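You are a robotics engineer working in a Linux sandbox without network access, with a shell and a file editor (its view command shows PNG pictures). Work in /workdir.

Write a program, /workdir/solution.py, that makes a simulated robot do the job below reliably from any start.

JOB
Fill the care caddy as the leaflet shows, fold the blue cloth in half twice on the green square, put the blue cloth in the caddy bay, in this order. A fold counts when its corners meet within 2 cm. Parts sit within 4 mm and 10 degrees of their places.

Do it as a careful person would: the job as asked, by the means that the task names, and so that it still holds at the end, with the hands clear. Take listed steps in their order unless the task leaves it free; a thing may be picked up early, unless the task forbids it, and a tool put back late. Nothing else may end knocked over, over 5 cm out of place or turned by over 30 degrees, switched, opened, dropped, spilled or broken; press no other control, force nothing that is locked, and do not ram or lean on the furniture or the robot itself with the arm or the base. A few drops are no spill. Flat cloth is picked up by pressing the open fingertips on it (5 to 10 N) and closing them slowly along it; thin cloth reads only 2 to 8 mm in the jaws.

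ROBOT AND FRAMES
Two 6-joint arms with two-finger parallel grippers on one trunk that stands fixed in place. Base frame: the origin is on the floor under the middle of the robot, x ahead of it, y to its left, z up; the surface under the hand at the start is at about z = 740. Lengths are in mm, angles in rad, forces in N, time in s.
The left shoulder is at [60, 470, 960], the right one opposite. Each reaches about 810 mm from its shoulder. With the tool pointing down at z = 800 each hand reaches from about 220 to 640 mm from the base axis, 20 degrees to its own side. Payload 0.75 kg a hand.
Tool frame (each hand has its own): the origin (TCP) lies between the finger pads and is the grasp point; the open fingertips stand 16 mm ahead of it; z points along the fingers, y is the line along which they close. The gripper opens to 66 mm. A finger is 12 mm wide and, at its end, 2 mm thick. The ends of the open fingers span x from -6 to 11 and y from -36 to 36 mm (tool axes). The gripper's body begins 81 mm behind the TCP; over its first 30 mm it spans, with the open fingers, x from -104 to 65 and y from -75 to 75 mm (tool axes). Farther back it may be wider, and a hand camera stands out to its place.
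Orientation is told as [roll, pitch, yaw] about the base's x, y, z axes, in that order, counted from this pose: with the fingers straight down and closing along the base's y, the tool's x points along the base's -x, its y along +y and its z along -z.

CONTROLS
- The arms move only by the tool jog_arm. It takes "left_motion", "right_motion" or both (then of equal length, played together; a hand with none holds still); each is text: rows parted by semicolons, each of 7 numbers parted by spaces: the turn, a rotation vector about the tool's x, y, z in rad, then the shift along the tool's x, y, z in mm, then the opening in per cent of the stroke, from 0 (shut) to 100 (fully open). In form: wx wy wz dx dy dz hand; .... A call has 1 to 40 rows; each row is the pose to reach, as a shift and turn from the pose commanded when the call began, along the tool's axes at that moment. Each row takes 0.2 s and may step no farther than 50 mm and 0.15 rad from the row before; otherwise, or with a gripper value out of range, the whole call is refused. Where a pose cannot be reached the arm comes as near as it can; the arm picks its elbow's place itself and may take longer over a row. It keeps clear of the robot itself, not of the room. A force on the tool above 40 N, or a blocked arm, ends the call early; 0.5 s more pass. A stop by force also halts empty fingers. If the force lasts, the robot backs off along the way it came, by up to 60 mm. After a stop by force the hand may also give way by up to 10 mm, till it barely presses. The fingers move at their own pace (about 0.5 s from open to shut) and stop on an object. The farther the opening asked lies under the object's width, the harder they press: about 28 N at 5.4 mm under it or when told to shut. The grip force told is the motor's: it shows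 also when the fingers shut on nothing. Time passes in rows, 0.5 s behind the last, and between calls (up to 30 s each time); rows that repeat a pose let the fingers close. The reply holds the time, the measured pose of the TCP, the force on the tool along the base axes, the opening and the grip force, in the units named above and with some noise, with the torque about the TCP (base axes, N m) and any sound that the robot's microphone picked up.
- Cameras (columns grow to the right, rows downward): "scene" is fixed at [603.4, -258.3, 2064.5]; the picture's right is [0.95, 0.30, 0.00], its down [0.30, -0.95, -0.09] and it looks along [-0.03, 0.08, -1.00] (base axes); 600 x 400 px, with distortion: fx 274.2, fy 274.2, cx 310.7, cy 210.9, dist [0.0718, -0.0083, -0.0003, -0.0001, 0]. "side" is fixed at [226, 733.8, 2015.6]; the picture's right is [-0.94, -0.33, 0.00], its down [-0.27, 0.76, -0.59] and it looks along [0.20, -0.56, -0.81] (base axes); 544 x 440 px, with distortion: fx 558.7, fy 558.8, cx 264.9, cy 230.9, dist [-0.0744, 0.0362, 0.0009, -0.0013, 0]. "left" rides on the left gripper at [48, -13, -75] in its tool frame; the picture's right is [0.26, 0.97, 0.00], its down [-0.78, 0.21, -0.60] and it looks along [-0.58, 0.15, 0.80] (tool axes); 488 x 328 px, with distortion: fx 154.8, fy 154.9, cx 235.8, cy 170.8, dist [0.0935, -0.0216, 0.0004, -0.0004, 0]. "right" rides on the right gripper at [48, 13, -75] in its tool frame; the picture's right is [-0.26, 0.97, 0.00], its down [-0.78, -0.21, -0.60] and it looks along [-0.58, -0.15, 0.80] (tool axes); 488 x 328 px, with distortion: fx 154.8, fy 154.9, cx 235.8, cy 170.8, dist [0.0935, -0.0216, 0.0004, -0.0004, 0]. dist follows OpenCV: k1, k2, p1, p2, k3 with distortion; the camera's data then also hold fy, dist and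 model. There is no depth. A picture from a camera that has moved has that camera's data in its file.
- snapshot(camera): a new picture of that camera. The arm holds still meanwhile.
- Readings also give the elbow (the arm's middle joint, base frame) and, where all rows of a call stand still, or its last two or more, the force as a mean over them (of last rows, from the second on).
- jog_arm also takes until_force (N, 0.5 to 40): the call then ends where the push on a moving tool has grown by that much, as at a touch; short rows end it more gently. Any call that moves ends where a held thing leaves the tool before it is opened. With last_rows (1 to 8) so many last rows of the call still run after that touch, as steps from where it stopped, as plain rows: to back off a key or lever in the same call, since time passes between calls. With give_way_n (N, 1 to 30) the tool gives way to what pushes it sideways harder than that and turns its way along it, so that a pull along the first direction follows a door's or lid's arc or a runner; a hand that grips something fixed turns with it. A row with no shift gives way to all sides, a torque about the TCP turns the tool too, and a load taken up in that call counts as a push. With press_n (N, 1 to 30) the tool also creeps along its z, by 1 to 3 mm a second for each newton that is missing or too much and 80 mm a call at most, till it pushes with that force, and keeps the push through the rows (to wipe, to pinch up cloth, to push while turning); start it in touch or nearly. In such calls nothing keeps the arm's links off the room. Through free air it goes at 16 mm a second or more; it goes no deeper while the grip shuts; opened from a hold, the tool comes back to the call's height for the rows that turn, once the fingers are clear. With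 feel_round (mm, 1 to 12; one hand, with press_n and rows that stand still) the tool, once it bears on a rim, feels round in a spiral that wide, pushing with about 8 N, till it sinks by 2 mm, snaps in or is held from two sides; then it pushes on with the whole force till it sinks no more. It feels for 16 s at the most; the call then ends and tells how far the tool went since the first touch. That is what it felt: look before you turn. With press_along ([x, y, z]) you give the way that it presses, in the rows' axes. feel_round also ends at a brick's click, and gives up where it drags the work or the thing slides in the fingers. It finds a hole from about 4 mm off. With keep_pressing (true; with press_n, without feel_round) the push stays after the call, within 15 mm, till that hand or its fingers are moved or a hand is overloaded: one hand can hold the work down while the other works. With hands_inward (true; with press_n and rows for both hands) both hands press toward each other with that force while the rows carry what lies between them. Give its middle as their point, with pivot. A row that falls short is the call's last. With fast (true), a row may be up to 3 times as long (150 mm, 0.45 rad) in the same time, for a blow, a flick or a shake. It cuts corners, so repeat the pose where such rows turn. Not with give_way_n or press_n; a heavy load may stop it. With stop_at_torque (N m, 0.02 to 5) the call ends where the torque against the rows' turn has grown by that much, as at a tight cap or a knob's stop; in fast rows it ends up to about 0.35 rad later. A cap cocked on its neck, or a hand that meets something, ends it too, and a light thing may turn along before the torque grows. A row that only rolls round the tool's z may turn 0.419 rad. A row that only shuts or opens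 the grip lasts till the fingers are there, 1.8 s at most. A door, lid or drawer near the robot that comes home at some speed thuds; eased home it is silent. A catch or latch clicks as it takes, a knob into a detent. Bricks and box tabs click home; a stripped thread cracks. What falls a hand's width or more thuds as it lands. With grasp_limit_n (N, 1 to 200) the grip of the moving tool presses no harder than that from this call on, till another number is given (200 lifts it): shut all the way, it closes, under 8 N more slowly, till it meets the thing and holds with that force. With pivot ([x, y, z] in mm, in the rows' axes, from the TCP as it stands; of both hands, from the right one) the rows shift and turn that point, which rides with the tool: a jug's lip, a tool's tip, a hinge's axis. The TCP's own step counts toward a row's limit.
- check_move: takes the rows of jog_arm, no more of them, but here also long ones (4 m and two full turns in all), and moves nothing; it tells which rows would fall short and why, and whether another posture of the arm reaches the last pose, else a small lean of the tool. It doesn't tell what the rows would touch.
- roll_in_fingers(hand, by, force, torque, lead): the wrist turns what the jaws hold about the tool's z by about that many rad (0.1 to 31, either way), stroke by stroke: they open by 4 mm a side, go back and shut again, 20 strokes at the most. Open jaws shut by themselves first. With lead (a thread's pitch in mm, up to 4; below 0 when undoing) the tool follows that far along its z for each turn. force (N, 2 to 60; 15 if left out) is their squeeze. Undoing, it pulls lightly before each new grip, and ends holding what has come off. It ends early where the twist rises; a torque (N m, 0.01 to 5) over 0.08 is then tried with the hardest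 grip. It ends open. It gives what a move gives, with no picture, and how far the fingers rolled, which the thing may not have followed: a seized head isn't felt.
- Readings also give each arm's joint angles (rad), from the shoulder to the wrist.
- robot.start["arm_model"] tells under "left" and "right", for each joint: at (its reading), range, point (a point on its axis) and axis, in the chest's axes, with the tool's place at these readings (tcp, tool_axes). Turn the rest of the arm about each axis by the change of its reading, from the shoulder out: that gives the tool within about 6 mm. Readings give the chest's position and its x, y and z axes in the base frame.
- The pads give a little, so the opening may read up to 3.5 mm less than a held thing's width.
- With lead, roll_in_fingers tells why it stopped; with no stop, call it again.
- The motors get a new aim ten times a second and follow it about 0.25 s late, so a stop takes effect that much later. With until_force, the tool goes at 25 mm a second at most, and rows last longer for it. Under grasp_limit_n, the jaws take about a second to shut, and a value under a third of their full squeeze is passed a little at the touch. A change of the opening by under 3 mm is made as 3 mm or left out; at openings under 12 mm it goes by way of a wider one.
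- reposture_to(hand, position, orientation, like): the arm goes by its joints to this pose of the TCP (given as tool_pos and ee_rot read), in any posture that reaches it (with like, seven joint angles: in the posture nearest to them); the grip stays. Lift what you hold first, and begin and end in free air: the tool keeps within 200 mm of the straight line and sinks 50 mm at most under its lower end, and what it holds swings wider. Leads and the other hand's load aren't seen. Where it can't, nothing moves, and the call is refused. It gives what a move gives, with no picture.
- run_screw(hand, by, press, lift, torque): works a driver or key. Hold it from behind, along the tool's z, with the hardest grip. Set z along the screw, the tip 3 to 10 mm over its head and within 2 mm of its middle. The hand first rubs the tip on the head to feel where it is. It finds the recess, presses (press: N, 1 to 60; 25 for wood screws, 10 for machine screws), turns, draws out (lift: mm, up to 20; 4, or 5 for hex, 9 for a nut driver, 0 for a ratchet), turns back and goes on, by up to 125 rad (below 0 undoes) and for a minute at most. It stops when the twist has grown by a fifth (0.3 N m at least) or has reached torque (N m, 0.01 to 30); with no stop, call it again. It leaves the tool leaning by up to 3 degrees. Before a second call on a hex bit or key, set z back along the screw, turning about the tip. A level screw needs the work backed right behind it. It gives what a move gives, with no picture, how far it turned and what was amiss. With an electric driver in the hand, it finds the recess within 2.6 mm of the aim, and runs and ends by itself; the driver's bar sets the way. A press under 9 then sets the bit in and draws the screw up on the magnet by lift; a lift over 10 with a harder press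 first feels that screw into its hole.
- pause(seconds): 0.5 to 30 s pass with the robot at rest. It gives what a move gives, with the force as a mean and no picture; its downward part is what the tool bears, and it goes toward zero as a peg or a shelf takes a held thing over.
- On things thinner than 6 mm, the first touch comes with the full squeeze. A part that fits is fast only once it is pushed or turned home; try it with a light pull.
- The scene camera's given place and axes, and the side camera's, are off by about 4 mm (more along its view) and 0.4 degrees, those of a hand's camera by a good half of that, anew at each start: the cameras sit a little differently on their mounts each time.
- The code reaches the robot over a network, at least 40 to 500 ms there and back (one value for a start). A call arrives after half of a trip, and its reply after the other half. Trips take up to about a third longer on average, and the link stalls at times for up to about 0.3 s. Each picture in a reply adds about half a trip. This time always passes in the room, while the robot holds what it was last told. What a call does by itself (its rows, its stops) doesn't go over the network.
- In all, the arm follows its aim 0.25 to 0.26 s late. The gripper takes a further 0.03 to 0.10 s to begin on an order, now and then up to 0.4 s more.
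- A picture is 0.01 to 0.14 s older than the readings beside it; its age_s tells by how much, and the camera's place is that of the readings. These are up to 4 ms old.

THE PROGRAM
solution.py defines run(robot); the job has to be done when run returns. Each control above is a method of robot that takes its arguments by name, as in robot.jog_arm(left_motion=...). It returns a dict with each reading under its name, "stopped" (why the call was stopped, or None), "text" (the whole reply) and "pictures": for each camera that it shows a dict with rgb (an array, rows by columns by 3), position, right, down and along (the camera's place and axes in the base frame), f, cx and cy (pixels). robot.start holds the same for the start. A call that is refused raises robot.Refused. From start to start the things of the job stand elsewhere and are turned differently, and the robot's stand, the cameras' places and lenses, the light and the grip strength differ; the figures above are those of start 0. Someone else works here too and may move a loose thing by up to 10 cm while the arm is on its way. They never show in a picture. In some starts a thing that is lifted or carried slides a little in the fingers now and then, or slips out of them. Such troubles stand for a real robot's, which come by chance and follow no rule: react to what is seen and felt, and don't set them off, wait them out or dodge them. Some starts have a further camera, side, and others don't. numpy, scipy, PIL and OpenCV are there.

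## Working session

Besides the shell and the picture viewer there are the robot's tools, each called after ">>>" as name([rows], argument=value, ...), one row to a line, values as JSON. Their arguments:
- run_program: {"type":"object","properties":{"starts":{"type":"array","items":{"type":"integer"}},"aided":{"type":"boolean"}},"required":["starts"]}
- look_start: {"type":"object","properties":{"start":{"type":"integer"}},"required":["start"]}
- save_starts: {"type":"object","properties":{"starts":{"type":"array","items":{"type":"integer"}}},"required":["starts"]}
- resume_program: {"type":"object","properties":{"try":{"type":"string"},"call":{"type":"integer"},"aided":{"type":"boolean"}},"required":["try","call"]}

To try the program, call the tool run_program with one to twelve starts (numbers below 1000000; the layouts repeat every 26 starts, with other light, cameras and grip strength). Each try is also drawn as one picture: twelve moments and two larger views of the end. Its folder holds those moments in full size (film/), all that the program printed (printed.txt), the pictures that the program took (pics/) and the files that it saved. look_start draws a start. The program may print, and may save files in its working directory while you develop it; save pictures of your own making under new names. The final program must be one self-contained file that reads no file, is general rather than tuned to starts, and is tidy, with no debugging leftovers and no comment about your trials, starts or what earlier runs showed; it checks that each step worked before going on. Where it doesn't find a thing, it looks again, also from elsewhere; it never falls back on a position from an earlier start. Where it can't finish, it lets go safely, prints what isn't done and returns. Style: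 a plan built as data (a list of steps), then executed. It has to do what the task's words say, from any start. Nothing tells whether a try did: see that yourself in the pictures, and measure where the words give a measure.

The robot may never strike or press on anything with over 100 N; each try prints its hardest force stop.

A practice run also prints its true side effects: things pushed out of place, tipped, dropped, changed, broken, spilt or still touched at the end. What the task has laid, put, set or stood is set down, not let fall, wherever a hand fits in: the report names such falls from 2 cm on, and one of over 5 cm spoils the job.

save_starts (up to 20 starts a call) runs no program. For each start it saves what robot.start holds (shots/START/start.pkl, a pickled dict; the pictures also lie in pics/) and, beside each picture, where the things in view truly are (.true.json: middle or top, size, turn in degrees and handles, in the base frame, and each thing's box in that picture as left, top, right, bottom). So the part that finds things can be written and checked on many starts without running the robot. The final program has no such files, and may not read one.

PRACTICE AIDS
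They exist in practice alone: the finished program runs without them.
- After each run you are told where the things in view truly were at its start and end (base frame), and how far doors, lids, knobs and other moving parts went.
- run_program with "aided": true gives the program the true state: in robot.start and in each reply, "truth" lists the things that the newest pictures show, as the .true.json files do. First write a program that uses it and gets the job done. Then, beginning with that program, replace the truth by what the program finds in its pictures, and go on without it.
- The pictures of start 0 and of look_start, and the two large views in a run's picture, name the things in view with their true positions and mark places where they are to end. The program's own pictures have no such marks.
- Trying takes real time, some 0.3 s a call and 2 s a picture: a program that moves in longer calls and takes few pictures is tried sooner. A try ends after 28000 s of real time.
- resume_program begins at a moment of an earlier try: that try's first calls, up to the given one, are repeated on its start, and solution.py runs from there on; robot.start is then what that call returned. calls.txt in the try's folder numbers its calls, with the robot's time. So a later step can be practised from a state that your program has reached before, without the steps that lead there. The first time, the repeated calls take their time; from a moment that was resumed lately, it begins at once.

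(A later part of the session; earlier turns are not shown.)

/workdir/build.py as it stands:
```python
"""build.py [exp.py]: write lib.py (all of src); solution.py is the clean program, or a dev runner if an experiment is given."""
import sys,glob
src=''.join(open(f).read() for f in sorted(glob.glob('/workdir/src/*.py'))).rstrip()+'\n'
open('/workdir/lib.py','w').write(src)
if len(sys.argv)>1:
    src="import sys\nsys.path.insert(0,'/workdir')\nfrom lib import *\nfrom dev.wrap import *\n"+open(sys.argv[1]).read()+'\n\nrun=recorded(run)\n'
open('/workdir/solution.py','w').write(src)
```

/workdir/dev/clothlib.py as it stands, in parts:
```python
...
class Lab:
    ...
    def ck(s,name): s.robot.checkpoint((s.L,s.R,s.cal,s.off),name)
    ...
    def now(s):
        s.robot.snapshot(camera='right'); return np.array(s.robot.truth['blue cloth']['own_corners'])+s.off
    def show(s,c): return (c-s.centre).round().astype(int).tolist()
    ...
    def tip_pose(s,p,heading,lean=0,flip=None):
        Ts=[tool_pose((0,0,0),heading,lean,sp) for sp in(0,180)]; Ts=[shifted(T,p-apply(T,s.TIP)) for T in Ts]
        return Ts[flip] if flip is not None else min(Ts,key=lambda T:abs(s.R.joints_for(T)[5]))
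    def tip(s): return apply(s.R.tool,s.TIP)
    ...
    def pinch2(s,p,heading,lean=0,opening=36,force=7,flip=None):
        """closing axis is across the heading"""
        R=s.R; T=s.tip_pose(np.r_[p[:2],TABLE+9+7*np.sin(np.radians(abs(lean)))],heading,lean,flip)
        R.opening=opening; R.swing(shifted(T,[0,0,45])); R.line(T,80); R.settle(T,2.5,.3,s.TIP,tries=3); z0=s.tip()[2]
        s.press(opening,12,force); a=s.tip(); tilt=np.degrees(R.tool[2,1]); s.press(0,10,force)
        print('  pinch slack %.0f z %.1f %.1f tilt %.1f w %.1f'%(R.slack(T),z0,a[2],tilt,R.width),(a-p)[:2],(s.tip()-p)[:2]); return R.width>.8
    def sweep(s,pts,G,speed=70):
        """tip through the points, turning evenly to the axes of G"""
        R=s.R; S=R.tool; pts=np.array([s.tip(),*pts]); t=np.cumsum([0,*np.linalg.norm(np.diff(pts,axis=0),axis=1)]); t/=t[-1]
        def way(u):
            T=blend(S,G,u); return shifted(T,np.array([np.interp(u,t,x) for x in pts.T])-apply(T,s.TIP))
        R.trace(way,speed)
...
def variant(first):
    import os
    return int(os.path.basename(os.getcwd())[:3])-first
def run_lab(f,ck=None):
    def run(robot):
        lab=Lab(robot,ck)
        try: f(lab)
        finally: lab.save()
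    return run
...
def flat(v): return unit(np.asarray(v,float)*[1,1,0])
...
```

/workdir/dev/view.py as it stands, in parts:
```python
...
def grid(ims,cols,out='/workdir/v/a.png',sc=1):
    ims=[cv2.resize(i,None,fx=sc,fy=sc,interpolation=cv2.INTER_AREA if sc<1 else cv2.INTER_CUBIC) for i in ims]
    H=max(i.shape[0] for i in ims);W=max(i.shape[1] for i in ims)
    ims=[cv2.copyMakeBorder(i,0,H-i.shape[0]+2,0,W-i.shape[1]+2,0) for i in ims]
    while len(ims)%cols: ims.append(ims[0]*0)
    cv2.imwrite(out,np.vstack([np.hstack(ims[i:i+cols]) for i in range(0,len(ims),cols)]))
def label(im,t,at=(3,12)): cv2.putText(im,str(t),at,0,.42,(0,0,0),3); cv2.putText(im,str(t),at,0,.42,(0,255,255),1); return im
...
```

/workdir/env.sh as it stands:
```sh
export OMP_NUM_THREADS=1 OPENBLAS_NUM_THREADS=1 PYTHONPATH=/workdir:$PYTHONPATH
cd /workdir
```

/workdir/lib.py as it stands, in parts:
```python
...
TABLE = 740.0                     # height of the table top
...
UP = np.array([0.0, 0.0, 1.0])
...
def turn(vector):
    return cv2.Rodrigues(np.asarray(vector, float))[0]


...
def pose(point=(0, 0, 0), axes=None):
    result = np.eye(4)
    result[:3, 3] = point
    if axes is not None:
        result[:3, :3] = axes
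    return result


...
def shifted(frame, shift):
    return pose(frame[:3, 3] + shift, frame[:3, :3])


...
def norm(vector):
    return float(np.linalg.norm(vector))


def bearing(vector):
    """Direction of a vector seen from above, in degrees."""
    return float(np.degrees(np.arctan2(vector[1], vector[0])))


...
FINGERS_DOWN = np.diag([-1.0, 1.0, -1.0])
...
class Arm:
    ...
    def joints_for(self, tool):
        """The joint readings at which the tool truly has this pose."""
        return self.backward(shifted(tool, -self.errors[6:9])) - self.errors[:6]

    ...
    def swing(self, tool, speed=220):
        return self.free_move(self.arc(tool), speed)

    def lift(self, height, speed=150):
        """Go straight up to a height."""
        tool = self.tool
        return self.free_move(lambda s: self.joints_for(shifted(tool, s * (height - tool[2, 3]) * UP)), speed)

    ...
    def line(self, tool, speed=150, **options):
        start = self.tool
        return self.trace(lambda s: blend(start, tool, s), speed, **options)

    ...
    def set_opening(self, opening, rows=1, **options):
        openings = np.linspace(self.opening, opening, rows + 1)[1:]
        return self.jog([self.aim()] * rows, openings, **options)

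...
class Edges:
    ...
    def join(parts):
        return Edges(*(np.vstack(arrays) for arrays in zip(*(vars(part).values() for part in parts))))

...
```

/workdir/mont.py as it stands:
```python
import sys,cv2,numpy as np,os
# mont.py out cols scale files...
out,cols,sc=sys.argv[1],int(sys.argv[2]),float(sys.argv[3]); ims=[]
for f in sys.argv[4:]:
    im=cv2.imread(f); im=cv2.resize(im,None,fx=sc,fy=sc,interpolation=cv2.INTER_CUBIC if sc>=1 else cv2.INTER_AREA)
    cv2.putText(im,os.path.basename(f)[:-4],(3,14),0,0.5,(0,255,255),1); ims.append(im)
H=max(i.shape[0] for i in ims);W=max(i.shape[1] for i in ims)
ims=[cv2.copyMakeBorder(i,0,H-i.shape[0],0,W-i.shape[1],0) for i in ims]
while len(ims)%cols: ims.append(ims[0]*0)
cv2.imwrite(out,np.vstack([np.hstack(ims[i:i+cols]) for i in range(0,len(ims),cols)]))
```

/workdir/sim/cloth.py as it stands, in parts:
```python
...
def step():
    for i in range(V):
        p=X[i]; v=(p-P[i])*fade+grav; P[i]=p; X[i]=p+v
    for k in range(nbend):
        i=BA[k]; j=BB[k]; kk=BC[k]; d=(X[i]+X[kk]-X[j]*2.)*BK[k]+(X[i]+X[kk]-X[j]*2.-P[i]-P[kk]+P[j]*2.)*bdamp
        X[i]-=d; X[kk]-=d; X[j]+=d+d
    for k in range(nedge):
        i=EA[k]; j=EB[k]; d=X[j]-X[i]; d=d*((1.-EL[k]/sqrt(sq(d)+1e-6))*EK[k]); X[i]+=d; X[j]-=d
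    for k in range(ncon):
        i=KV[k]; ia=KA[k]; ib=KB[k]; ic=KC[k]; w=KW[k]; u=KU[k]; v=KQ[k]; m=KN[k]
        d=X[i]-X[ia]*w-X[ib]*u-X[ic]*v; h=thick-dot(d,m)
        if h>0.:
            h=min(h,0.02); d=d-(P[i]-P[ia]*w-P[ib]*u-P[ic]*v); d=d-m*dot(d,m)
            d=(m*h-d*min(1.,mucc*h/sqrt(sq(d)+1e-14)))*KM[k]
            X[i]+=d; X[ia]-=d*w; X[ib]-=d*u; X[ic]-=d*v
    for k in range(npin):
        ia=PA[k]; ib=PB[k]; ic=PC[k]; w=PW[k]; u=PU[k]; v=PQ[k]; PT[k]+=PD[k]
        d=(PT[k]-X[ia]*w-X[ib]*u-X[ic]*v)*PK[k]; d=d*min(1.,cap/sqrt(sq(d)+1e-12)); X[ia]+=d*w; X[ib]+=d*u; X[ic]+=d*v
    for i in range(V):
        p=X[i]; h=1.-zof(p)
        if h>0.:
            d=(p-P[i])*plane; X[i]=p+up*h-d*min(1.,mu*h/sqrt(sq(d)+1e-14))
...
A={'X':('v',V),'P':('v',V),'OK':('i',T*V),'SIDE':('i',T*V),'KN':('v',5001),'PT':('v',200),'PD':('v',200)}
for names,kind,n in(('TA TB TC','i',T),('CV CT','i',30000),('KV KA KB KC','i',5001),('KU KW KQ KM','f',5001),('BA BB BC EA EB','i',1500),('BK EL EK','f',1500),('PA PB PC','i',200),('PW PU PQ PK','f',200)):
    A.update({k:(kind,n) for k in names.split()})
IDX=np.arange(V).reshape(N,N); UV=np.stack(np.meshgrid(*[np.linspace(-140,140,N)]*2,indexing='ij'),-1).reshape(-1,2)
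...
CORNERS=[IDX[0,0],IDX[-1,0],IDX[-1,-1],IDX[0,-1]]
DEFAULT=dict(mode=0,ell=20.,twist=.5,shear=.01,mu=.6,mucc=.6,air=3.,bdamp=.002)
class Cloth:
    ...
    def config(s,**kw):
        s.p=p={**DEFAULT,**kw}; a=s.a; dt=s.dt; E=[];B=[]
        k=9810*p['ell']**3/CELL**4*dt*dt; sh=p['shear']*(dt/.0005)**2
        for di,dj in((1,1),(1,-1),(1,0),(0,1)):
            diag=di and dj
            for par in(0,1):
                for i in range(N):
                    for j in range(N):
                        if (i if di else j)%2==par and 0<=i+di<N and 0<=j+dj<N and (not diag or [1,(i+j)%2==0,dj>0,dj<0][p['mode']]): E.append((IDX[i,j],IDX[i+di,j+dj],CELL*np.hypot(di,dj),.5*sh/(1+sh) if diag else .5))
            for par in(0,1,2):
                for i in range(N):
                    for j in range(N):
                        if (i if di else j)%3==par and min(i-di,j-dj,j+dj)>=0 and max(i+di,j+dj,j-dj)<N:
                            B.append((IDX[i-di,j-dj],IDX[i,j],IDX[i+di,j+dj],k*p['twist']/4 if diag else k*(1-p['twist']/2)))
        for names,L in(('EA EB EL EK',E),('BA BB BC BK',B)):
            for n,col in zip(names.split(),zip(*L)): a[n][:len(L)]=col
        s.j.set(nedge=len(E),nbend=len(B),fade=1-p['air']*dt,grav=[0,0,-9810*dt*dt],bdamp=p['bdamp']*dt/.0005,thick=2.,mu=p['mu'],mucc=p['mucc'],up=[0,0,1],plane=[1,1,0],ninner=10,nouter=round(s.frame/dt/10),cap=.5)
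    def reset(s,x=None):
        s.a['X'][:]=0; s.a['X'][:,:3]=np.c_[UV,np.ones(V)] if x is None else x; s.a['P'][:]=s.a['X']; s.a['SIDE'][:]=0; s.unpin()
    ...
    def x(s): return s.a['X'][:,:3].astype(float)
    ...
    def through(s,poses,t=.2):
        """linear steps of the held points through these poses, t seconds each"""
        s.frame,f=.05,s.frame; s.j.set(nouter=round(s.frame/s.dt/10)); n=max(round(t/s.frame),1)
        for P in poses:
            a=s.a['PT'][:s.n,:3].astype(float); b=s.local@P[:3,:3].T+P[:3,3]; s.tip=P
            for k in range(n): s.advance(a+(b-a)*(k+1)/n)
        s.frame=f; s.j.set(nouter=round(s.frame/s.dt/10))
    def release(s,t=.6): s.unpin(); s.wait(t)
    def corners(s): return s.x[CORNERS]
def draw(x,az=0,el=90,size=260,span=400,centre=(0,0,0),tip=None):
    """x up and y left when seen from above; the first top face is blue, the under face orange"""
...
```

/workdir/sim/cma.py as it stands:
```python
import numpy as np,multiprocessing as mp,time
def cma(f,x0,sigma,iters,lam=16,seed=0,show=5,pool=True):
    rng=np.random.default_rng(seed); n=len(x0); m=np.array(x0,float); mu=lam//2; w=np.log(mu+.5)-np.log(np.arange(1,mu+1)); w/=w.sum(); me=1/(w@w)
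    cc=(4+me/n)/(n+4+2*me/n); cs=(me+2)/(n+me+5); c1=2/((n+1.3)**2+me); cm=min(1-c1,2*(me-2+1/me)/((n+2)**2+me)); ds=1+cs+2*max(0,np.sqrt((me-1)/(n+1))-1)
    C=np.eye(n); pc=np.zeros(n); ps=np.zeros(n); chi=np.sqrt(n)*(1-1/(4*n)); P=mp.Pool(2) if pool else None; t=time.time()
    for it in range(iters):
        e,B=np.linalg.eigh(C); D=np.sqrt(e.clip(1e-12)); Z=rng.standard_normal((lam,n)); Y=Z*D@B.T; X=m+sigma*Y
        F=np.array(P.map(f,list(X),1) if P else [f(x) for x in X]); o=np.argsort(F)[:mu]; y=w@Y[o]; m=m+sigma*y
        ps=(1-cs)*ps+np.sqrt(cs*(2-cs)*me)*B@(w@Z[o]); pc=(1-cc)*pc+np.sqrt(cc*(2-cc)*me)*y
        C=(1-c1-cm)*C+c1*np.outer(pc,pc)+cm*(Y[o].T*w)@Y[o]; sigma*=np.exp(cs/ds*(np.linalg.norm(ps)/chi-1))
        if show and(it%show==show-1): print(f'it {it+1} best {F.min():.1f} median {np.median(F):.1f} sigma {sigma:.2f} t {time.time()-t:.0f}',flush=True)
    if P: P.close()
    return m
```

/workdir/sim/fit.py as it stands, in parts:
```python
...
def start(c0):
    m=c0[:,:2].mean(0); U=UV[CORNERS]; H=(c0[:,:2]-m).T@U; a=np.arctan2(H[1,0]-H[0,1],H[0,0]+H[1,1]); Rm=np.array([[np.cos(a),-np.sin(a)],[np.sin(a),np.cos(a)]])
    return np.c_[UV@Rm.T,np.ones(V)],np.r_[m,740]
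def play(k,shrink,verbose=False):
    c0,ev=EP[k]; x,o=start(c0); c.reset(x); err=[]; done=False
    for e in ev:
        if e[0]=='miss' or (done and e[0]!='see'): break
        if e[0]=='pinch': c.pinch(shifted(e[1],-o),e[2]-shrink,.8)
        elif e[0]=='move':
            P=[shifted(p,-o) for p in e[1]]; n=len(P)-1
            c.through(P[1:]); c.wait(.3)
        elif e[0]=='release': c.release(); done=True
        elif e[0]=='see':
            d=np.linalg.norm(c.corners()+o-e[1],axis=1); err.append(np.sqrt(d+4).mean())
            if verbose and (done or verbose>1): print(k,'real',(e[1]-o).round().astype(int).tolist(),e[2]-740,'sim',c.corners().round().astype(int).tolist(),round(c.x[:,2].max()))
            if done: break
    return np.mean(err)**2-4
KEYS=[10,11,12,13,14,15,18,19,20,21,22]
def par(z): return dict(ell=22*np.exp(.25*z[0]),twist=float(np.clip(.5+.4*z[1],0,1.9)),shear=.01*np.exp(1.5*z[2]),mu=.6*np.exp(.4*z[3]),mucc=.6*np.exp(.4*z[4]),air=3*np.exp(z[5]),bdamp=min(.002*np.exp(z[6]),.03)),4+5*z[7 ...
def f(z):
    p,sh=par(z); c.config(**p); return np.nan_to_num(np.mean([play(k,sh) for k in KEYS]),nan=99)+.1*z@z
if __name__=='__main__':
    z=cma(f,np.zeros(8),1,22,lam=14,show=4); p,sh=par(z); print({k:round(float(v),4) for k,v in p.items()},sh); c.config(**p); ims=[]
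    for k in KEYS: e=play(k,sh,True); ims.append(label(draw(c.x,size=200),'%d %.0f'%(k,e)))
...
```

```bash
. /workdir/env.sh; python - <<'E'
s=open('sim/cloth.py').read()
s=s.replace("d=d*((1.-EL[k]/sqrt(sq(d)+1e-6))*EK[k]); X[i]+=d","r=1./sqrt(sq(d)+1e-6); d=d*((1.-EL[k]*r)*EK[k]+dot(d-P[j]+P[i],d)*r*r*ED[k]); X[i]+=d")
s=s.replace("'BK EL EK'","'BK EL EK ED'").replace("('EA EB EL EK',E)","('EA EB EL EK ED',E)")
s=s.replace(".5*sh/(1+sh) if diag else .5))","g:=.5*(sh/(1+sh) if diag else st/(1+st)),min(p['edamp']*np.sqrt(g),.5-g)))")
s=s.replace("sh=p['shear']*(dt/.0005)**2","sh=p['shear']*(dt/.0005)**2; st=p['stretch']*(dt/.0005)**2").replace("DEFAULT=dict(","DEFAULT=dict(stretch=100,edamp=0,")
open('sim/cloth.py','w').write(s)
E
cat > sim/t2.py <<'E'
from sim.fit import *
import multiprocessing as mp,itertools
def g(a):
    mode,(sh,st),ed=a; c.config(ell=16,shear=sh,stretch=st,mode=mode,edamp=ed); e=[play(k,4) for k in KEYS]; return f'{a} {np.round(e).astype(int)} {np.mean(e):.1f}'
print('\n'.join(mp.Pool(2).map(g,list(itertools.product((1,2,3),((.02,.02),(.08,.08),(.05,.5)),(.2,1))))))
E
python sim/t2.py; python - <<'E'
import pickle,numpy as np
from sim.fit import *
np.set_printoptions(suppress=True,linewidth=200)
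from lib import bearing
for k in(10,11,12,13,14,18):
    c0,ev=EP[k]; x,o=start(c0); print(k,(ev[0][1][:3,3]-o).round(),round(bearing(ev[0][1][:3,1])),ev[0][2:],(c0-o)[:,:2].round().astype(int).tolist(),(ev[1][1]-c0).round().astype(int).tolist())
E
```

```text
(1, (0.02, 0.02), 0.2) [25 17 19 24 19 21 20 33 40 36 53] 28.0
(1, (0.02, 0.02), 1) [25 17 19 21 19 21 20 34 40 35 54] 27.6
(1, (0.08, 0.08), 0.2) [17 11 18 18 16 16 17 26 29 33 46] 22.4
(1, (0.08, 0.08), 1) [17 12 14 16 15 16 16 24 32 34 48] 22.2
(1, (0.05, 0.5), 0.2) [14 11 22 13 13 15 13 22 30 28 27] 18.7
(1, (0.05, 0.5), 1) [12 11 17 14 13 16 14 19 28 26 47] 19.9
(2, (0.02, 0.02), 0.2) [24 21 19 21 19 19 20 42 36 46 44] 28.3
(2, (0.02, 0.02), 1) [24 21 18 21 17 19 19 40 36 46 44] 27.7
(2, (0.08, 0.08), 0.2) [18 17 18 15 13 14 18 31 36 40 38] 23.5
(2, (0.08, 0.08), 1) [21 17 14 14 12 14 18 30 26 39 33] 21.6
(2, (0.05, 0.5), 0.2) [15 15 16 15 12 13 16 27 20 42 37] 20.7
(2, (0.05, 0.5), 1) [14 14 15 14 11 15 15 27 20 41 29] 19.6
(3, (0.02, 0.02), 0.2) [23 23 20 26 23 23 21 34 38 34 51] 28.6
(3, (0.02, 0.02), 1) [25 22 20 26 22 21 21 33 33 32 51] 27.9
(3, (0.08, 0.08), 0.2) [19 20 20 20 19 16 19 24 37 33 55] 25.6
(3, (0.08, 0.08), 1) [18 19 18 16 17 17 18 25 36 29 50] 23.8
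(3, (0.05, 0.5), 0.2) [15 17 18 20 15 22 15 23 33 28 51] 23.3
(3, (0.05, 0.5), 1) [13 18 18 18 17 17 15 22 28 31 38] 21.4
10 [118.  -4.   1.] 178 (np.float64(40.000026), 2.3) [[-139, 144], [-143, -136], [140, -144], [142, 136]] [[21, 0, 0], [20, 3, 0], [20, 9, 0], [22, -12, 0]]
11 [119.  -4.   1.] 179 (np.float64(40.000026), 2.1) [[-139, 144], [-143, -136], [140, -144], [142, 136]] [[21, 0, 0], [20, 3, 0], [20, 9, 0], [23, -12, 0]]
12 [133.  -1.   1.] 89 (np.float64(40.000026), 2.3) [[-139, 144], [-143, -136], [140, -144], [142, 136]] [[14, -3, 0], [24, -4, 0], [24, 25, 0], [15, -21, 0]]
13 [ 121. -118.    0.] 44 (np.float64(40.000026), 2.3) [[-139, 144], [-143, -136], [140, -144], [142, 136]] [[5, -7, 0], [20, -8, 0], [-10, -3, 6], [7, -15, 0]]
14 [ 123. -119.    0.] 44 (np.float64(40.000026), 2.5) [[-139, 144], [-143, -136], [140, -144], [142, 136]] [[5, -7, 0], [20, -8, 0], [-2, -2, 9], [7, -15, 0]]
18 [118. 128.   2.] 180 (np.float64(42.000024), 2.1) [[-139, 144], [-143, -136], [140, -144], [142, 136]] [[26, 18, 0], [9, 18, 0], [9, 6, 0], [-10, 4, -2]]
```

```bash
. /workdir/env.sh; python - <<'E'
s=open('sim/cloth.py').read()
s=s.replace("d=d*((1.-EL[k]*r)*EK[k]+dot(d-P[j]+P[i],d)*r*r*ED[k])","h=1.-EL[k]*r; d=d*max(h*EK[k],h*ED[k])")
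s=s.replace("min(p['edamp']*np.sqrt(g),.5-g)","min(g,.5*(p['squash'] if diag else p['push'])*(dt/.0005)**2)").replace("edamp=0,","squash=.003,push=1,")
open('sim/cloth.py','w').write(s)
E
cat > sim/t2.py <<'E'
from sim.fit import *
import multiprocessing as mp,itertools
def g(a):
    sh,sq,push,ell=a; c.config(ell=ell,shear=sh,squash=sq,push=push); e=[play(k,0) for k in KEYS]; return f'{a} {np.round(e).astype(int)} {np.mean(e):.1f}'
print('\n'.join(mp.Pool(2).map(g,list(itertools.product((.05,.3),(0,.003),(.03,1),(14,22))))))
E
python sim/t2.py
```

```text
(0.05, 0, 0.03, 14) [16 18 11 13 13 13 14 23 34 29 58] 22.0
(0.05, 0, 0.03, 22) [16 19 16 13 15 13 15 25 31 31 53] 22.4
(0.05, 0, 1, 14) [14 11 17 14 14 17 13 23 27 31 51] 21.2
(0.05, 0, 1, 22) [13 15 17 17 14 14 13 25 28 29 49] 21.1
(0.05, 0.003, 0.03, 14) [14 15 14 13 13 12 15 22 30 28 50] 20.7
(0.05, 0.003, 0.03, 22) [15 16 15 13 14 14 17 26 30 29 49] 21.7
(0.05, 0.003, 1, 14) [13 11 16 13 13 18 13 24 25 28 47] 20.0
(0.05, 0.003, 1, 22) [12 10 16 14 13 13 13 24 28 34 46] 20.3
(0.3, 0, 0.03, 14) [15 15 10 11 13 13 13 22 30 30 52] 20.4
(0.3, 0, 0.03, 22) [15 17 13 13 14 12 12 22 30 30 47] 20.6
(0.3, 0, 1, 14) [17 17 29 15 21 25 11 16 35 23 42] 22.8
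(0.3, 0, 1, 22) [11 13 12 22 12 22 11 18 37 31 39] 20.5
(0.3, 0.003, 0.03, 14) [14 13 15 13 14 13 13 21 27 25 50] 19.6
(0.3, 0.003, 0.03, 22) [14 16 14 13 14 14 14 24 29 29 48] 20.9
(0.3, 0.003, 1, 14) [ 7 16 26 11 17 26 11 21 38 26 30] 20.8
(0.3, 0.003, 1, 22) [12 19 18 19 16 25 12 20 41 27 31] 21.7
```

```bash
. /workdir/env.sh; python - <<'E'
s=open('sim/fit.py').read()
a=s.index('def par(z)'); b=s.index('def f(z)')
s=s[:a]+"def par(z): return dict(ell=19*np.exp(.25*z[0]),twist=float(np.clip(.5+.4*z[1],0,1.9)),shear=.15*np.exp(z[2]),mu=.5*np.exp(.5*z[3]),mucc=.6*np.exp(.5*z[4]),air=3*np.exp(z[5]),bdamp=min(.002*np.exp(z[6]),.03),squash=.003*np.exp(1.2*z[8]),push=.15*np.exp(1.2*z[9])),4*z[7]\n"+s[b:]
s=s.replace("np.zeros(8),1,22,lam=14,show=4","np.zeros(10),1,20,lam=16,show=5")
open('sim/fit.py','w').write(s)
E
timeout 575 python sim/fit.py
```

```text
it 5 best 17.6 median 20.5 sigma 0.62 t 129
it 10 best 17.5 median 19.4 sigma 0.59 t 255
it 15 best 17.1 median 20.4 sigma 0.39 t 391
it 20 best 17.1 median 18.3 sigma 0.36 t 534
{'ell': 19.6276, 'twist': 0.3397, 'shear': 0.1908, 'mu': 0.432, 'mucc': 0.9742, 'air': 3.9344, 'bdamp': 0.0014, 'squash': 0.0018, 'push': 0.2064} 1.8390275366050786
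10 real [[-127, 146, 1], [-127, -136, 1], [7, -6, 1], [-2, 14, 5]] 36.0 sim [[-121, 143, 1], [-128, -137, 1], [0, 2, 3], [2, -11, 4]] 26
11 real [[-132, 146, 1], [-128, -136, 1], [0, -68, 14], [0, 56, 5]] 33.0 sim [[-139, 144, 1], [-148, -136, 1], [13, -26, 1], [24, 30, 1]] 29
12 real [[-129, 142, 1], [-122, -140, 1], [-6, -28, 19], [-17, -24, 14]] 45.0 sim [[-132, 143, 1], [-137, -138, 1], [-9, 0, 2], [-11, -25, 5]] 40
13 real [[-128, 140, 1], [-130, -142, 1], [-90, -156, 25], [81, -28, 3]] 35.0 sim [[-120, 139, 1], [-135, -141, 1], [-111, -159, 13], [94, -20, 1]] 36
14 real [[-128, 146, 1], [-146, -136, 1], [-81, -144, 33], [84, -22, 3]] 33.0 sim [[-126, 144, 1], [-153, -134, 1], [-121, -150, 23], [98, 4, 1]] 30
15 real [[-123, 136, 1], [-132, -146, 1], [-86, -138, 7], [75, -28, 3]] 23.0 sim [[-95, 136, 1], [-180, -131, 1], [-123, -136, 26], [95, -41, 1]] 26
18 real [[-116, 158, 12], [-135, -118, 1], [148, -140, 1], [12, -34, 7]] 27.0 sim [[-118, 154, 3], [-135, -125, 1], [145, -135, 1], [-30, -66, 3]] 20
19 real [[-11, 124, 1], [-110, -114, 1], [171, -146, 1], [151, -84, 4]] 24.0 sim [[-17, 119, 1], [-131, -114, 1], [146, -160, 1], [136, -91, 5]] 24
20 real [[-65, 48, 9], [-125, -112, 1], [157, -140, 1], [118, -142, 21]] 37.0 sim [[-115, 14, 1], [-125, -97, 1], [143, -180, 1], [91, -91, 6]] 19
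21 real [[2, 56, 1], [-120, -104, 1], [148, -200, 1], [152, -140, 8]] 28.0 sim [[-17, 55, 1], [-127, -124, 1], [146, -188, 1], [130, -168, 3]] 23
22 real [[-68, -4, 1], [-115, -104, 1], [119, -264, 1], [119, -206, 15]] 29.0 sim [[-60, 19, 1], [-126, -101, 1], [104, -261, 1], [126, -162, 3]] 22
```

```bash
. /workdir/env.sh; sed -i "s/^DEFAULT=.*/DEFAULT=dict(stretch=100,squash=.0018,push=.2,mode=0,ell=19.6,twist=.34,shear=.19,mu=.43,mucc=.97,air=3.9,bdamp=.0014)/" sim/cloth.py; cat > sim/fold.py <<'E'
"""cloth centred on the origin; the edge y=+140 is folded towards -y"""
import sys; sys.path.insert(0,'/workdir')
from sim.cloth import *
from sim.cma import cma
from lib import turn,pose,FINGERS_DOWN
from dev.view import grid,label
c=Cloth(); MIR=IDX[:,::-1].ravel()
def orient(yaw,roll,side=0):
    """yaw 0: closing along y; roll>0: the back of the tool leans towards -y; side>0: towards -x"""
    return turn(np.radians([roll,-side,0]))@turn([0,0,np.radians(yaw)])@FINGERS_DOWN
def pinch(x,y,yaw,W,roll=0,side=0):
    if not c.pinch(pose([x,y,0],orient(yaw,0)),W,.5): return False
    c.local=c.local@orient(yaw,0).T@orient(yaw,roll,side); c.at=np.array([x,y,0,yaw,roll,side],float); return True
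def go(w,speed=150):
    w=np.array(w,float); t=max(np.linalg.norm(w[:3]-c.at[:3])/speed,np.linalg.norm(w[3:]-c.at[3:])/45,.1); n=int(np.ceil(t/.15))
    c.through([pose(q[:3],orient(*q[3:])) for q in np.linspace(c.at,w,n+1)[1:]],.15); c.at=w
def gaps():
    k=c.corners(); return np.linalg.norm(k[2]-k[1]),np.linalg.norm(k[3]-k[0]),np.linalg.norm(c.x-c.x[MIR],axis=1).mean()
def pic(t='',tip=True,az=0,el=30): return label(draw(c.x,az,el,200,380,(0,0,30 if el<80 else 0),c.tip if tip else None),t)
E
cat > sim/t3.py <<'E'
from sim.fold import *
ims=[]
for yaw,ins,r0,W,wp in((0,29,0,46,[(0,30,110,0,65,0),(0,-90,30,0,65,0)]),(0,29,0,46,[(0,60,60,0,90,0),(0,-90,60,0,90,0)]),(90,12,-45,46,[(0,0,100,90,50,0),(0,-120,25,90,55,0)]),(90,12,-45,46,[(0,70,50,90,55,0),(0,-120,40,90,55,0)]),(0,40,0,66,[(0,40,70,0,65,0),(0,-70,30,0,65,0)])):
    c.reset(); pinch(0,140-ins,yaw,W,r0); ims.append(pic(az=20))
    for w in wp: go(w); ims+=[pic(az=20)]
    ims.append(pic(el=90)); c.release(); ims+=[pic('%.0f %.0f %.0f'%gaps(),0,el=90)]
grid(ims,5)
E
python sim/t3.py
```

```text
(no output)
```

View /workdir/v/a.png

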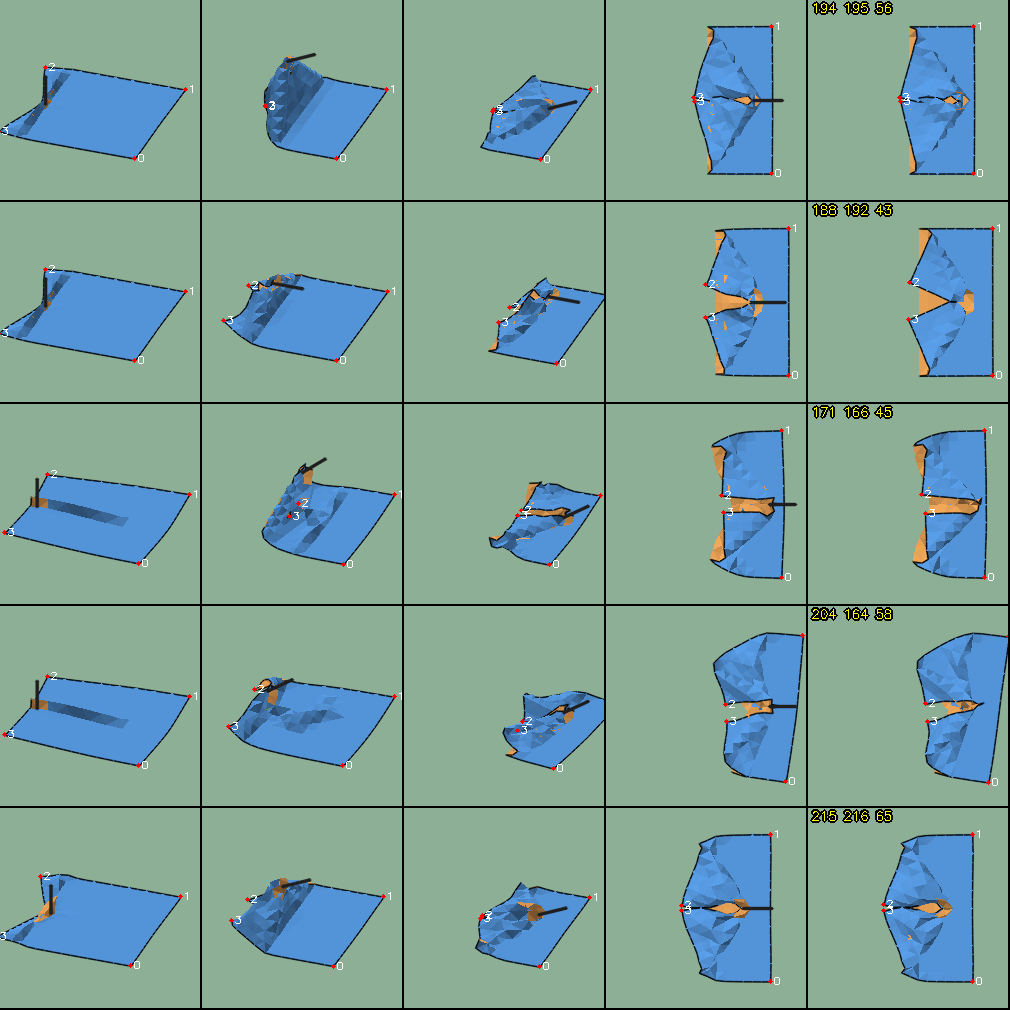

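```bash
. /workdir/env.sh; cat >> sim/fold.py <<'E'
import zlib
def randomise(z,amount=1):
    r=np.random.default_rng(zlib.crc32(np.asarray(z).tobytes())); n=r.standard_normal(6)*amount
    c.j.set(mu=.43*np.exp(.12*n[0]),mucc=.9*np.exp(.12*n[1])); k=c.j.get('nbend')
    if not hasattr(c,'bk'): c.bk=c.a['BK'][:k].copy()
    c.a['BK'][:k]=c.bk*np.exp(.25*n[2]); return r
def limit(w,most=45):
    w=np.array(w,float); w[2]=max(w[2],7); l=np.hypot(*w[4:]); w[4:]*=min(1,most/max(l,1e-6)); return w
def local_frame(i):
    """level directions of the two edges that leave corner i, inwards"""
    a,b=np.divmod(CORNERS[i],N); x=c.x; sa,sb=(1 if a==0 else -1),(1 if b==0 else -1)
    f=lambda v:v*[1,1,0]/np.linalg.norm(v[:2]); return f(x[IDX[a+3*sa,b]]-x[IDX[a,b]]),f(x[IDX[a,b+3*sb]]-x[IDX[a,b]])
def deg(v): return np.degrees(np.arctan2(v[1],v[0]))
E
cat > sim/o1.py <<'E'
from sim.fold import *
import pickle
which=sys.argv[1]
X0={'corner':[115,115,-45, 30,20,70,-30,0,0, 0,-60,70,0,0,0, 60,-110,50,30,20,0, 115,-115,20,45,30,0, 0],
    'quarter':[60,112,0, 40,40,90,0,20,0, 20,-30,110,0,30,0, 50,-90,60,0,30,0, 60,-110,20,0,30,0, 0]}[which]
S=np.array([25,15,30]+[45,45,35,35,20,20]*4+[.4])
def run(z,show=None):
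    p=X0+S*z; r=randomise(z); c.reset(); a,b=np.minimum(p[:2]+r.normal(0,2,2),128); yaw=p[2]
    e=abs(np.sin(np.radians(yaw)))*23,abs(np.cos(np.radians(yaw)))*23; a=min(a,135-e[0]); b=min(b,135-e[1])
    pinch(a,b,yaw,46); speed=np.clip(140*np.exp(p[-1]),60,230)
    for w in p[3:-1].reshape(4,6):
        w=limit(w); w[:3]+=r.normal(0,2,3); go(w,speed)
        if show is not None: show.append(pic(az=20,el=45))
    c.release(); g=gaps()
    if show is not None: show.append(pic('%.0f %.0f %.0f'%g,0,el=90))
    return g[2]+.3*(g[0]+g[1])+max(0,c.at[2]-50)*.5+.02*z@z
if __name__=='__main__':
    z=cma(run,np.zeros(len(S)),1,int(sys.argv[2]),lam=24,show=20,pool=False); pickle.dump(z,open(f'sim/o1_{which}.pkl','wb')); p=X0+S*z
    print(p[:3].round(),[limit(w).round().tolist() for w in p[3:-1].reshape(4,6)],140*np.exp(p[-1])); ims=[]
    for k in range(2): run(z+k*1e-6,ims)
    grid(ims,5,f'v/{which}.png')
E
(timeout 570 python sim/o1.py corner 70 > v/o1.txt 2>&1 &  timeout 570 python sim/o1.py quarter 70 > v/o2.txt 2>&1; wait); cat v/o1.txt v/o2.txt; python mont.py v/a.png 1 1 v/corner.png v/quarter.png
```

```text
it 20 best 32.1 median 57.5 sigma 0.67 t 185
it 40 best 25.3 median 59.5 sigma 0.61 t 397
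it 20 best 41.6 median 79.1 sigma 0.99 t 217
it 40 best 30.0 median 68.4 sigma 0.66 t 424[ WARN:0@0.027] global loadsave.cpp:275 findDecoder imread_('v/corner.png'): can't open/read file: check file path/integrity
Traceback (most recent call last):
  File "/workdir/mont.py", line 5, in <module>
    im=cv2.imread(f); im=cv2.resize(im,None,fx=sc,fy=sc,interpolation=cv2.INTER_CUBIC if sc>=1 else cv2.INTER_AREA)
                         ~~~~~~~~~~^^^^^^^^^^^^^^^^^^^^^^^^^^^^^^^^^^^^^^^^^^^^^^^^^^^^^^^^^^^^^^^^^^^^^^^^^^^^^^^^
cv2.error: OpenCV(4.12.0) /io/opencv/modules/imgproc/src/resize.cpp:4208: error: (-215:Assertion failed) !ssize.empty() in function 'resize'
```

```bash
. /workdir/env.sh; python - <<'E'
s=open('sim/cloth.py').read()
s=s.replace("d=(X[i]+X[kk]-X[j]*2.)*BK[k]+(X[i]+X[kk]-X[j]*2.-P[i]-P[kk]+P[j]*2.)*bdamp","d=X[i]+X[kk]-X[j]*2.; h=sq(d)*BL[k]; d=d*(BK[k]*(1.+h*h*hard))+(d-P[i]-P[kk]+P[j]*2.)*bdamp")
s=s.replace("'BK EL EK ED'","'BK BL EL EK ED'").replace("('BA BB BC BK',B)","('BA BB BC BK BL',B)").replace("k*(1-p['twist']/2)))","k*(1-p['twist']/2),.25/CELL**2/(di*di+dj*dj)))")
s=s.replace("s.j.set(nedge","s.j.set(hard=p['hard'],nedge").replace("DEFAULT=dict(","DEFAULT=dict(hard=0,")
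open('sim/cloth.py','w').write(s)
s=open('sim/fit.py').read()
s=s.replace("            if done: break","            if done:\n                j=np.argmin(np.linalg.norm(c0[:,:2]-ev[0][1][:2,3],axis=1)); err+=[np.sqrt(d[j]+4)]*(k>12)+[np.sqrt(2*abs(e[2]-740-c.x[:,2].max())+4)]; break")
open('sim/fit.py','w').write(s)
E
cat > sim/t2.py <<'E'
from sim.fit import *
import multiprocessing as mp,itertools
def g(a):
    ell,hard,sq=a; c.config(ell=ell,hard=hard,squash=sq); e=[play(k,2) for k in KEYS]; return f'{a} {np.round(e).astype(int)} {np.mean(e):.1f}'
print('\n'.join(mp.Pool(2).map(g,list(itertools.product((16,20,25),(0,3,12),(.002,.01))))))
E
python sim/t2.py
```

```text
(16, 0, 0.002) [11 12 15 12 12 19 17 14 31 19 37] 18.0
(16, 0, 0.01) [ 9 10 19 17 24 23 14 19 30 18 21] 18.5
(16, 3, 0.002) [ 9 13 18 14 11 19 18 17 31 24 24] 17.9
(16, 3, 0.01) [11 10 14 19 20 23 14 17 29 18 23] 18.1
(16, 12, 0.002) [ 9 11 11 16 16 22 21 15 29 27 29] 18.7
(16, 12, 0.01) [ 7 12 15 27 16 23 16 23 29 22 29] 19.9
(20, 0, 0.002) [10 13 14 13 12 22 17 14 40 25 28] 19.2
(20, 0, 0.01) [13 13 20 25 29 23 14 15 36 18 26] 21.0
(20, 3, 0.002) [11 13 15 14 17 23 16 18 31 29 33] 19.9
(20, 3, 0.01) [ 8 10 15 29 20 22 18 18 38 23 34] 21.5
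(20, 12, 0.002) [ 8  9 13 17 19 29 14 27 24 25 29] 19.6
(20, 12, 0.01) [ 7  9 19 31 23 29 15 26 27 27 32] 22.2
(25, 0, 0.002) [10 13 16 20 10 24 17 27 42 26 19] 20.4
(25, 0, 0.01) [ 8 25 20 16 13 23 19 22 42 24 31] 22.0
(25, 3, 0.002) [ 8 12 16 17 16 31 20 29 40 26 36] 22.7
(25, 3, 0.01) [10 20 21 14 20 27 18 31 41 27 41] 24.5
(25, 12, 0.002) [15 16 14 19 18 33  8 38 22 28 32] 22.2
(25, 12, 0.01) [21 20 21 20 27 33 11 29 26 27 38] 24.7
```

```bash
. /workdir/env.sh; sed -i "s/^DEFAULT=.*/DEFAULT=dict(hard=2,stretch=100,squash=.004,push=.2,mode=0,ell=18,twist=.34,shear=.19,mu=.43,mucc=.97,air=3.9,bdamp=.0014)/" sim/cloth.py
python - <<'E'
s=open('sim/cma.py').read()
s=s.replace("pool=True):","pool=True,report=None):").replace("flush=True)","flush=True); report and report(m,X[o[0]])")
open('sim/cma.py','w').write(s)
s=open('sim/o1.py').read()
a=s.index("if __name__")
s=s[:a]+'''def report(z,best):
    pickle.dump((z,best),open(f'sim/o1_{which}.pkl','wb')); p=X0+S*z; ims=[]
    print(p[:3].round(),[limit(w).round().astype(int).tolist() for w in p[3:-1].reshape(4,6)],round(140*np.exp(p[-1])),flush=True)
    run(z,ims); run(best,ims); grid(ims,5,f'v/{which}.png')
if __name__=='__main__': cma(run,np.zeros(len(S)),1,int(sys.argv[2]),lam=24,show=20,pool=False,report=report)
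'''
open('sim/o1.py','w').write(s)
E
nohup python sim/o1.py corner 200 > v/o1.txt 2>&1 &
cat > sim/t3.py <<'E'
from sim.fold import *
ims=[]
def second(inset,rel,wp,W=46):
    e,d=local_frame(3); k=c.corners(); i=(e+d)/np.linalg.norm(e+d); p=k[3]+inset*i; yaw=deg(i)+90+rel; pinch(p[0],p[1],yaw,W)
    E=k[1]-k[0]; a=deg(E); Rm=turn([0,0,np.radians(a)]); print('B',k[3].round(),round(yaw),round(a))
    for w in wp: go([*(k[0]*[1,1,0]+Rm@w[:3]),w[3]+a,*w[4:]]); ims.append(pic(az=20,el=45))
for w1,w2 in (([(120,0,110,-45,0,0),(115,-110,25,0,30,0)],[(90,80,100,20,0,0),(25,25,25,0,30,0)]),
              ([(120,0,110,0,20,0),(115,-110,25,45,40,0)],[(60,120,110,0,20,0),(25,25,25,-45,40,0)]),
              ([(120,0,120,0,20,0),(125,-140,25,45,40,0)],[(40,150,60,0,20,0),(15,0,25,-45,40,0)]),
              ([(140,30,100,-45,20,0),(135,-140,25,-45,40,0)],[(100,70,60,45,20,0),(5,0,25,45,40,0)])):
    c.reset(); pinch(115,115,-45,46)
    for w in w1: go(w)
    ims.append(pic(az=20,el=45)); c.release(); ims.append(pic('%.0f %.0f %.0f'%gaps(),0,el=90))
    second(35,0,w2); c.release(); ims.append(pic('%.0f %.0f %.0f'%gaps(),0,el=90))
grid(ims,5)
E
python sim/t3.py
```

```text
B [25. 93.  1.] -13 -14
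B [ 45. 103.   1.] -19 -21
B [74. 79.  1.] -24 -23
B [102.  85.   1.] -28 -36
```

View /workdir/v/a.png

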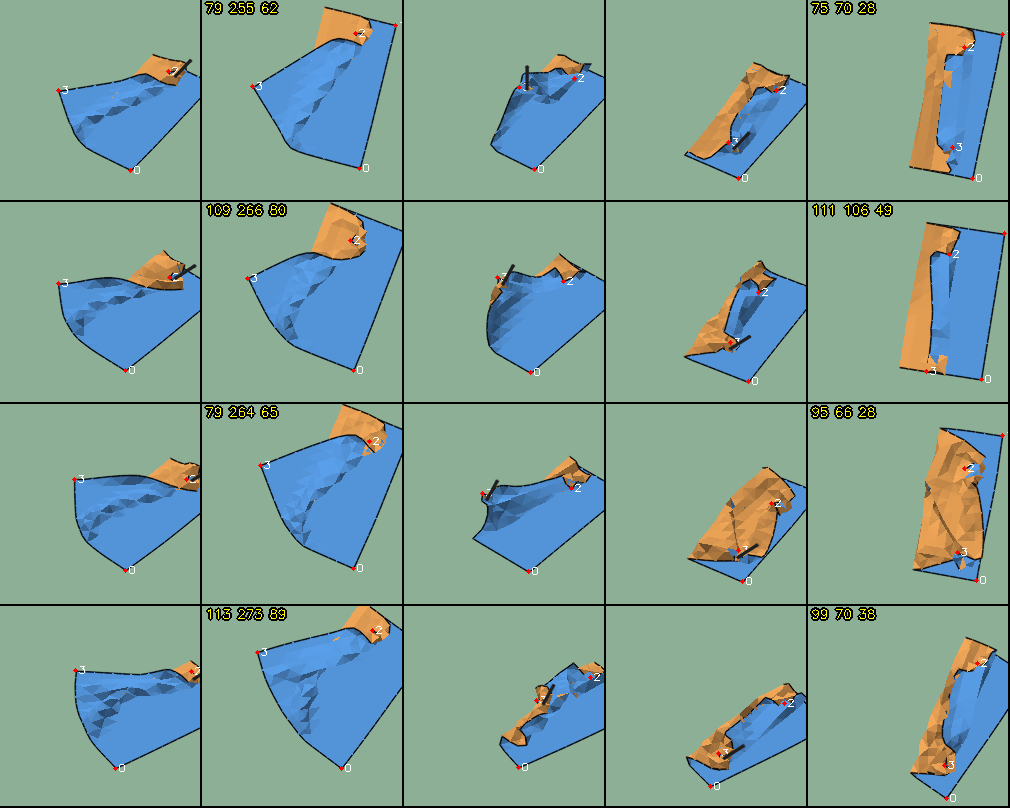

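```bash
sleep 420; cat /workdir/v/o1.txt
```

```text
it 20 best 34.8 median 81.0 sigma 0.72 t 206
[178. 154. -16.] [[-18, -40, 60, -57, 15, -12], [-15, -127, 7, -89, -40, 20], [32, -127, 70, -20, 18, 41], [156, -113, 9, 81, 13, 20]] 61
it 40 best 30.5 median 59.3 sigma 0.50 t 486
[169. 155.   7.] [[0, 2, 87, -82, -18, -27], [8, -118, 35, -111, -36, 28], [53, -91, 73, 30, 15, 42], [152, -105, 15, 73, -9, 6]] 59
```

View /workdir/v/corner.png

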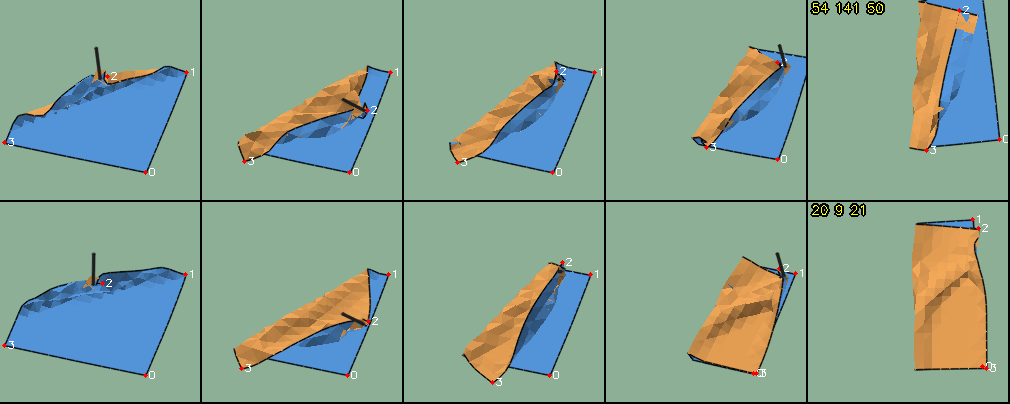

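```bash
. /workdir/env.sh; pkill -f o1.py; cat >> dev/clothlib.py <<'E'
def stroke(s,a,b,h,opening=0,across=False,speed=70,first=None):
    R=s.R; d=flat(b-a); T=s.tip_pose(np.r_[a[:2],TABLE+h],bearing(d)+(0 if across else 90)); R.opening=opening
    R.swing(shifted(T,UP*45)); R.line(shifted(T,UP*((first or h)-h+2)-d*4),90); z0=s.tip()[2]-TABLE
    G=shifted(T,(b-a)*[1,1,0]); R.line(G,speed); z1=s.tip()[2]-TABLE; R.lift(805,120); c=s.now(); print('  stroke h %.0f: %.1f %.1f'%(h,z0,z1),s.show(c)); return c
def midfold(s,W=42,inset=24,apex=120,end=12,lean=40):
    R=s.R
    for t in range(3):
        c=s.now(); M=(c[3]+c[0])/2; F=(c[1]+c[2])/2; d=flat(F-M)
        f=min((0,1),key=lambda f:abs(R.joints_for(s.tip_pose(M,bearing(d)+90,0,f))[5]))
        if s.pinch2(M+inset*d,bearing(d)+90,0,W,flip=f): break
        s.release(W)
    a=s.tip(); c=s.now(); F=(c[1]+c[2])/2; e=np.r_[(F-d*(inset+W/2))[:2],TABLE+end]
    G=shifted(pose(axes=turn(np.cross(UP,d)*np.radians(lean)))@s.tip_pose(np.zeros(3),bearing(d)+90,0,f),e)
    s.sweep([np.r_[((a+e)/2)[:2],TABLE+apex],e],G); R.set_opening(30,1); R.lift(820,100)
E
cat > exp/cloth10.py <<'E'
from dev.clothlib import *
def main(s):
    R=s.R; s.cols=5; V=variant(23)
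    midfold(s,apex=105); c=s.corners('envelope'); s.ck('envelope')
    for h in(9,6):
        for top,bot in((3,2),(0,1)):
            for k in range(2):
                d=flat(c[bot]-c[top]); c=stroke(s,c[top]+d*15,c[bot]+d*15,h)
            c=s.corners(f'{h} {top}')
run=run_lab(main,'/workdir/runs/008_start24/ck_0047.pkl')
E
python build.py exp/cloth10.py
```

```text
(no output)
```

>>> resume_program(try="008_start24", call=47, aided=true)

```text
start 24: the program ran to its end; ended at 256 s after 60 calls; force stops 0; side effects: none; picture: runs/023_start24/film.png
truly, at the start (base frame, mm): grease tub middle [373.0, 199.0, 764.0], turned 75.0 degrees; oil bottle middle [365.0, 24.0, 785.0], turned -178.0 degrees; red nozzle brush middle [331.0, -69.0, 793.0], turned -57.0 degrees; yellow nozzle brush middle [345.0, -159.0, 793.0], turned -97.0 degrees; purple nozzle brush middle [284.0, -88.0, 793.0], turned -58.0 degrees; grease tub lid middle [318.0, 100.0, 746.0], turned 104.0 degrees; oil bottle cap middle [329.0, -208.0, 749.0], turned 140.0 degrees; blue cloth middle [506.0, -219.0, 741.0], its own corners [[357.0, -76.0, 741.0], [363.0, -357.0, 741.0], [646.0, -356.0, 741.0], [641.0, -76.0, 743.0]], 100% lying open; green square top [577.0, -565.0, 740.0], turned 90.0 degrees; caddy bay top [512.0, 50.0, 744.0], turned 90.0 degrees; care caddy middle [512.0, 105.0, 750.0], turned -90.0 degrees; caddy leaflet middle [747.0, 32.0, 873.0], turned -91.0 degrees
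truly, at the end (base frame, mm): grease tub middle [373.0, 199.0, 764.0], turned 75.0 degrees; oil bottle middle [365.0, 24.0, 785.0], turned -178.0 degrees; red nozzle brush middle [331.0, -69.0, 793.0], turned -57.0 degrees; yellow nozzle brush middle [345.0, -159.0, 793.0], turned -97.0 degrees; purple nozzle brush middle [284.0, -88.0, 793.0], turned -58.0 degrees; grease tub lid middle [318.0, 100.0, 746.0], turned 104.0 degrees; oil bottle cap middle [328.0, -212.0, 749.0], turned -88.0 degrees; blue cloth middle [441.0, -511.0, 745.0], its own corners [[334.0, -529.0, 743.0], [297.0, -582.0, 741.0], [581.0, -590.0, 741.0], [440.0, -456.0, 756.0]], 54% lying open; green square top [577.0, -565.0, 740.0], turned 90.0 degrees; caddy bay top [512.0, 50.0, 744.0], turned 90.0 degrees; fuse carton middle [562.0, 663.0, 750.0], turned -96.0 degrees; white spares box right front ear middle [480.0, 770.0, 741.0], turned to -0.0 degrees (shut 90.0, open 0.0); care caddy middle [512.0, 105.0, 750.0], turned -90.0 degrees; filter cartridge middle [652.0, 668.0, 750.0], turned -90.0 degrees
truly, parts that move: white spares box right front ear turns from 90 (shut) to 0 (open) degrees: -0 at the start, -0 to -0 on the way, -0 at the end
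  pinch slack 62 z 748.8 741.3 tilt -0.1 w 2.3 [ 1.1 -0. ] [ 2.  -1.4]
envelope [[-59, -30, 3], [-141, -111, 1], [143, -122, 1], [3, 22, 24]] top 769.0 open 0.54
== checkpoint 59 envelope
  stroke h 9: 13.4 9.7 [[-59, -30, 3], [-141, -111, 1], [143, -121, 1], [2, 18, 18]]
  stroke h 9: 14.1 10.7 [[-59, -30, 3], [-141, -111, 1], [143, -121, 1], [2, 17, 18]]
9 3 [[-59, -30, 3], [-141, -111, 1], [143, -121, 1], [2, 17, 18]] top 769.0 open 0.54
  stroke h 9: 13.8 11.9 [[-104, -60, 3], [-141, -112, 1], [143, -121, 1], [2, 17, 18]]
  stroke h 9: 13.1 8.7 [[-104, -60, 3], [-141, -112, 1], [143, -121, 1], [2, 17, 18]]
9 0 [[-104, -60, 3], [-141, -112, 1], [143, -121, 1], [2, 17, 18]] top 766.0 open 0.54
  stroke h 6: 9.5 3.7 [[-104, -60, 3], [-141, -112, 1], [143, -120, 1], [2, 14, 16]]
  stroke h 6: 9.0 5.3 [[-104, -60, 3], [-141, -112, 1], [143, -120, 1], [2, 14, 16]]
6 3 [[-104, -60, 3], [-141, -112, 1], [143, -120, 1], [2, 14, 16]] top 767.0 open 0.54
  stroke h 6: 9.3 6.4 [[-104, -60, 3], [-141, -112, 1], [143, -120, 1], [2, 14, 16]]
  stroke h 6: 9.7 6.5 [[-104, -59, 3], [-141, -112, 1], [143, -120, 1], [2, 14, 16]]
6 0 [[-104, -59, 3], [-141, -112, 1], [143, -120, 1], [2, 14, 16]] top 767.0 open 0.54
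calls 60 wall 123 cpu 2
```

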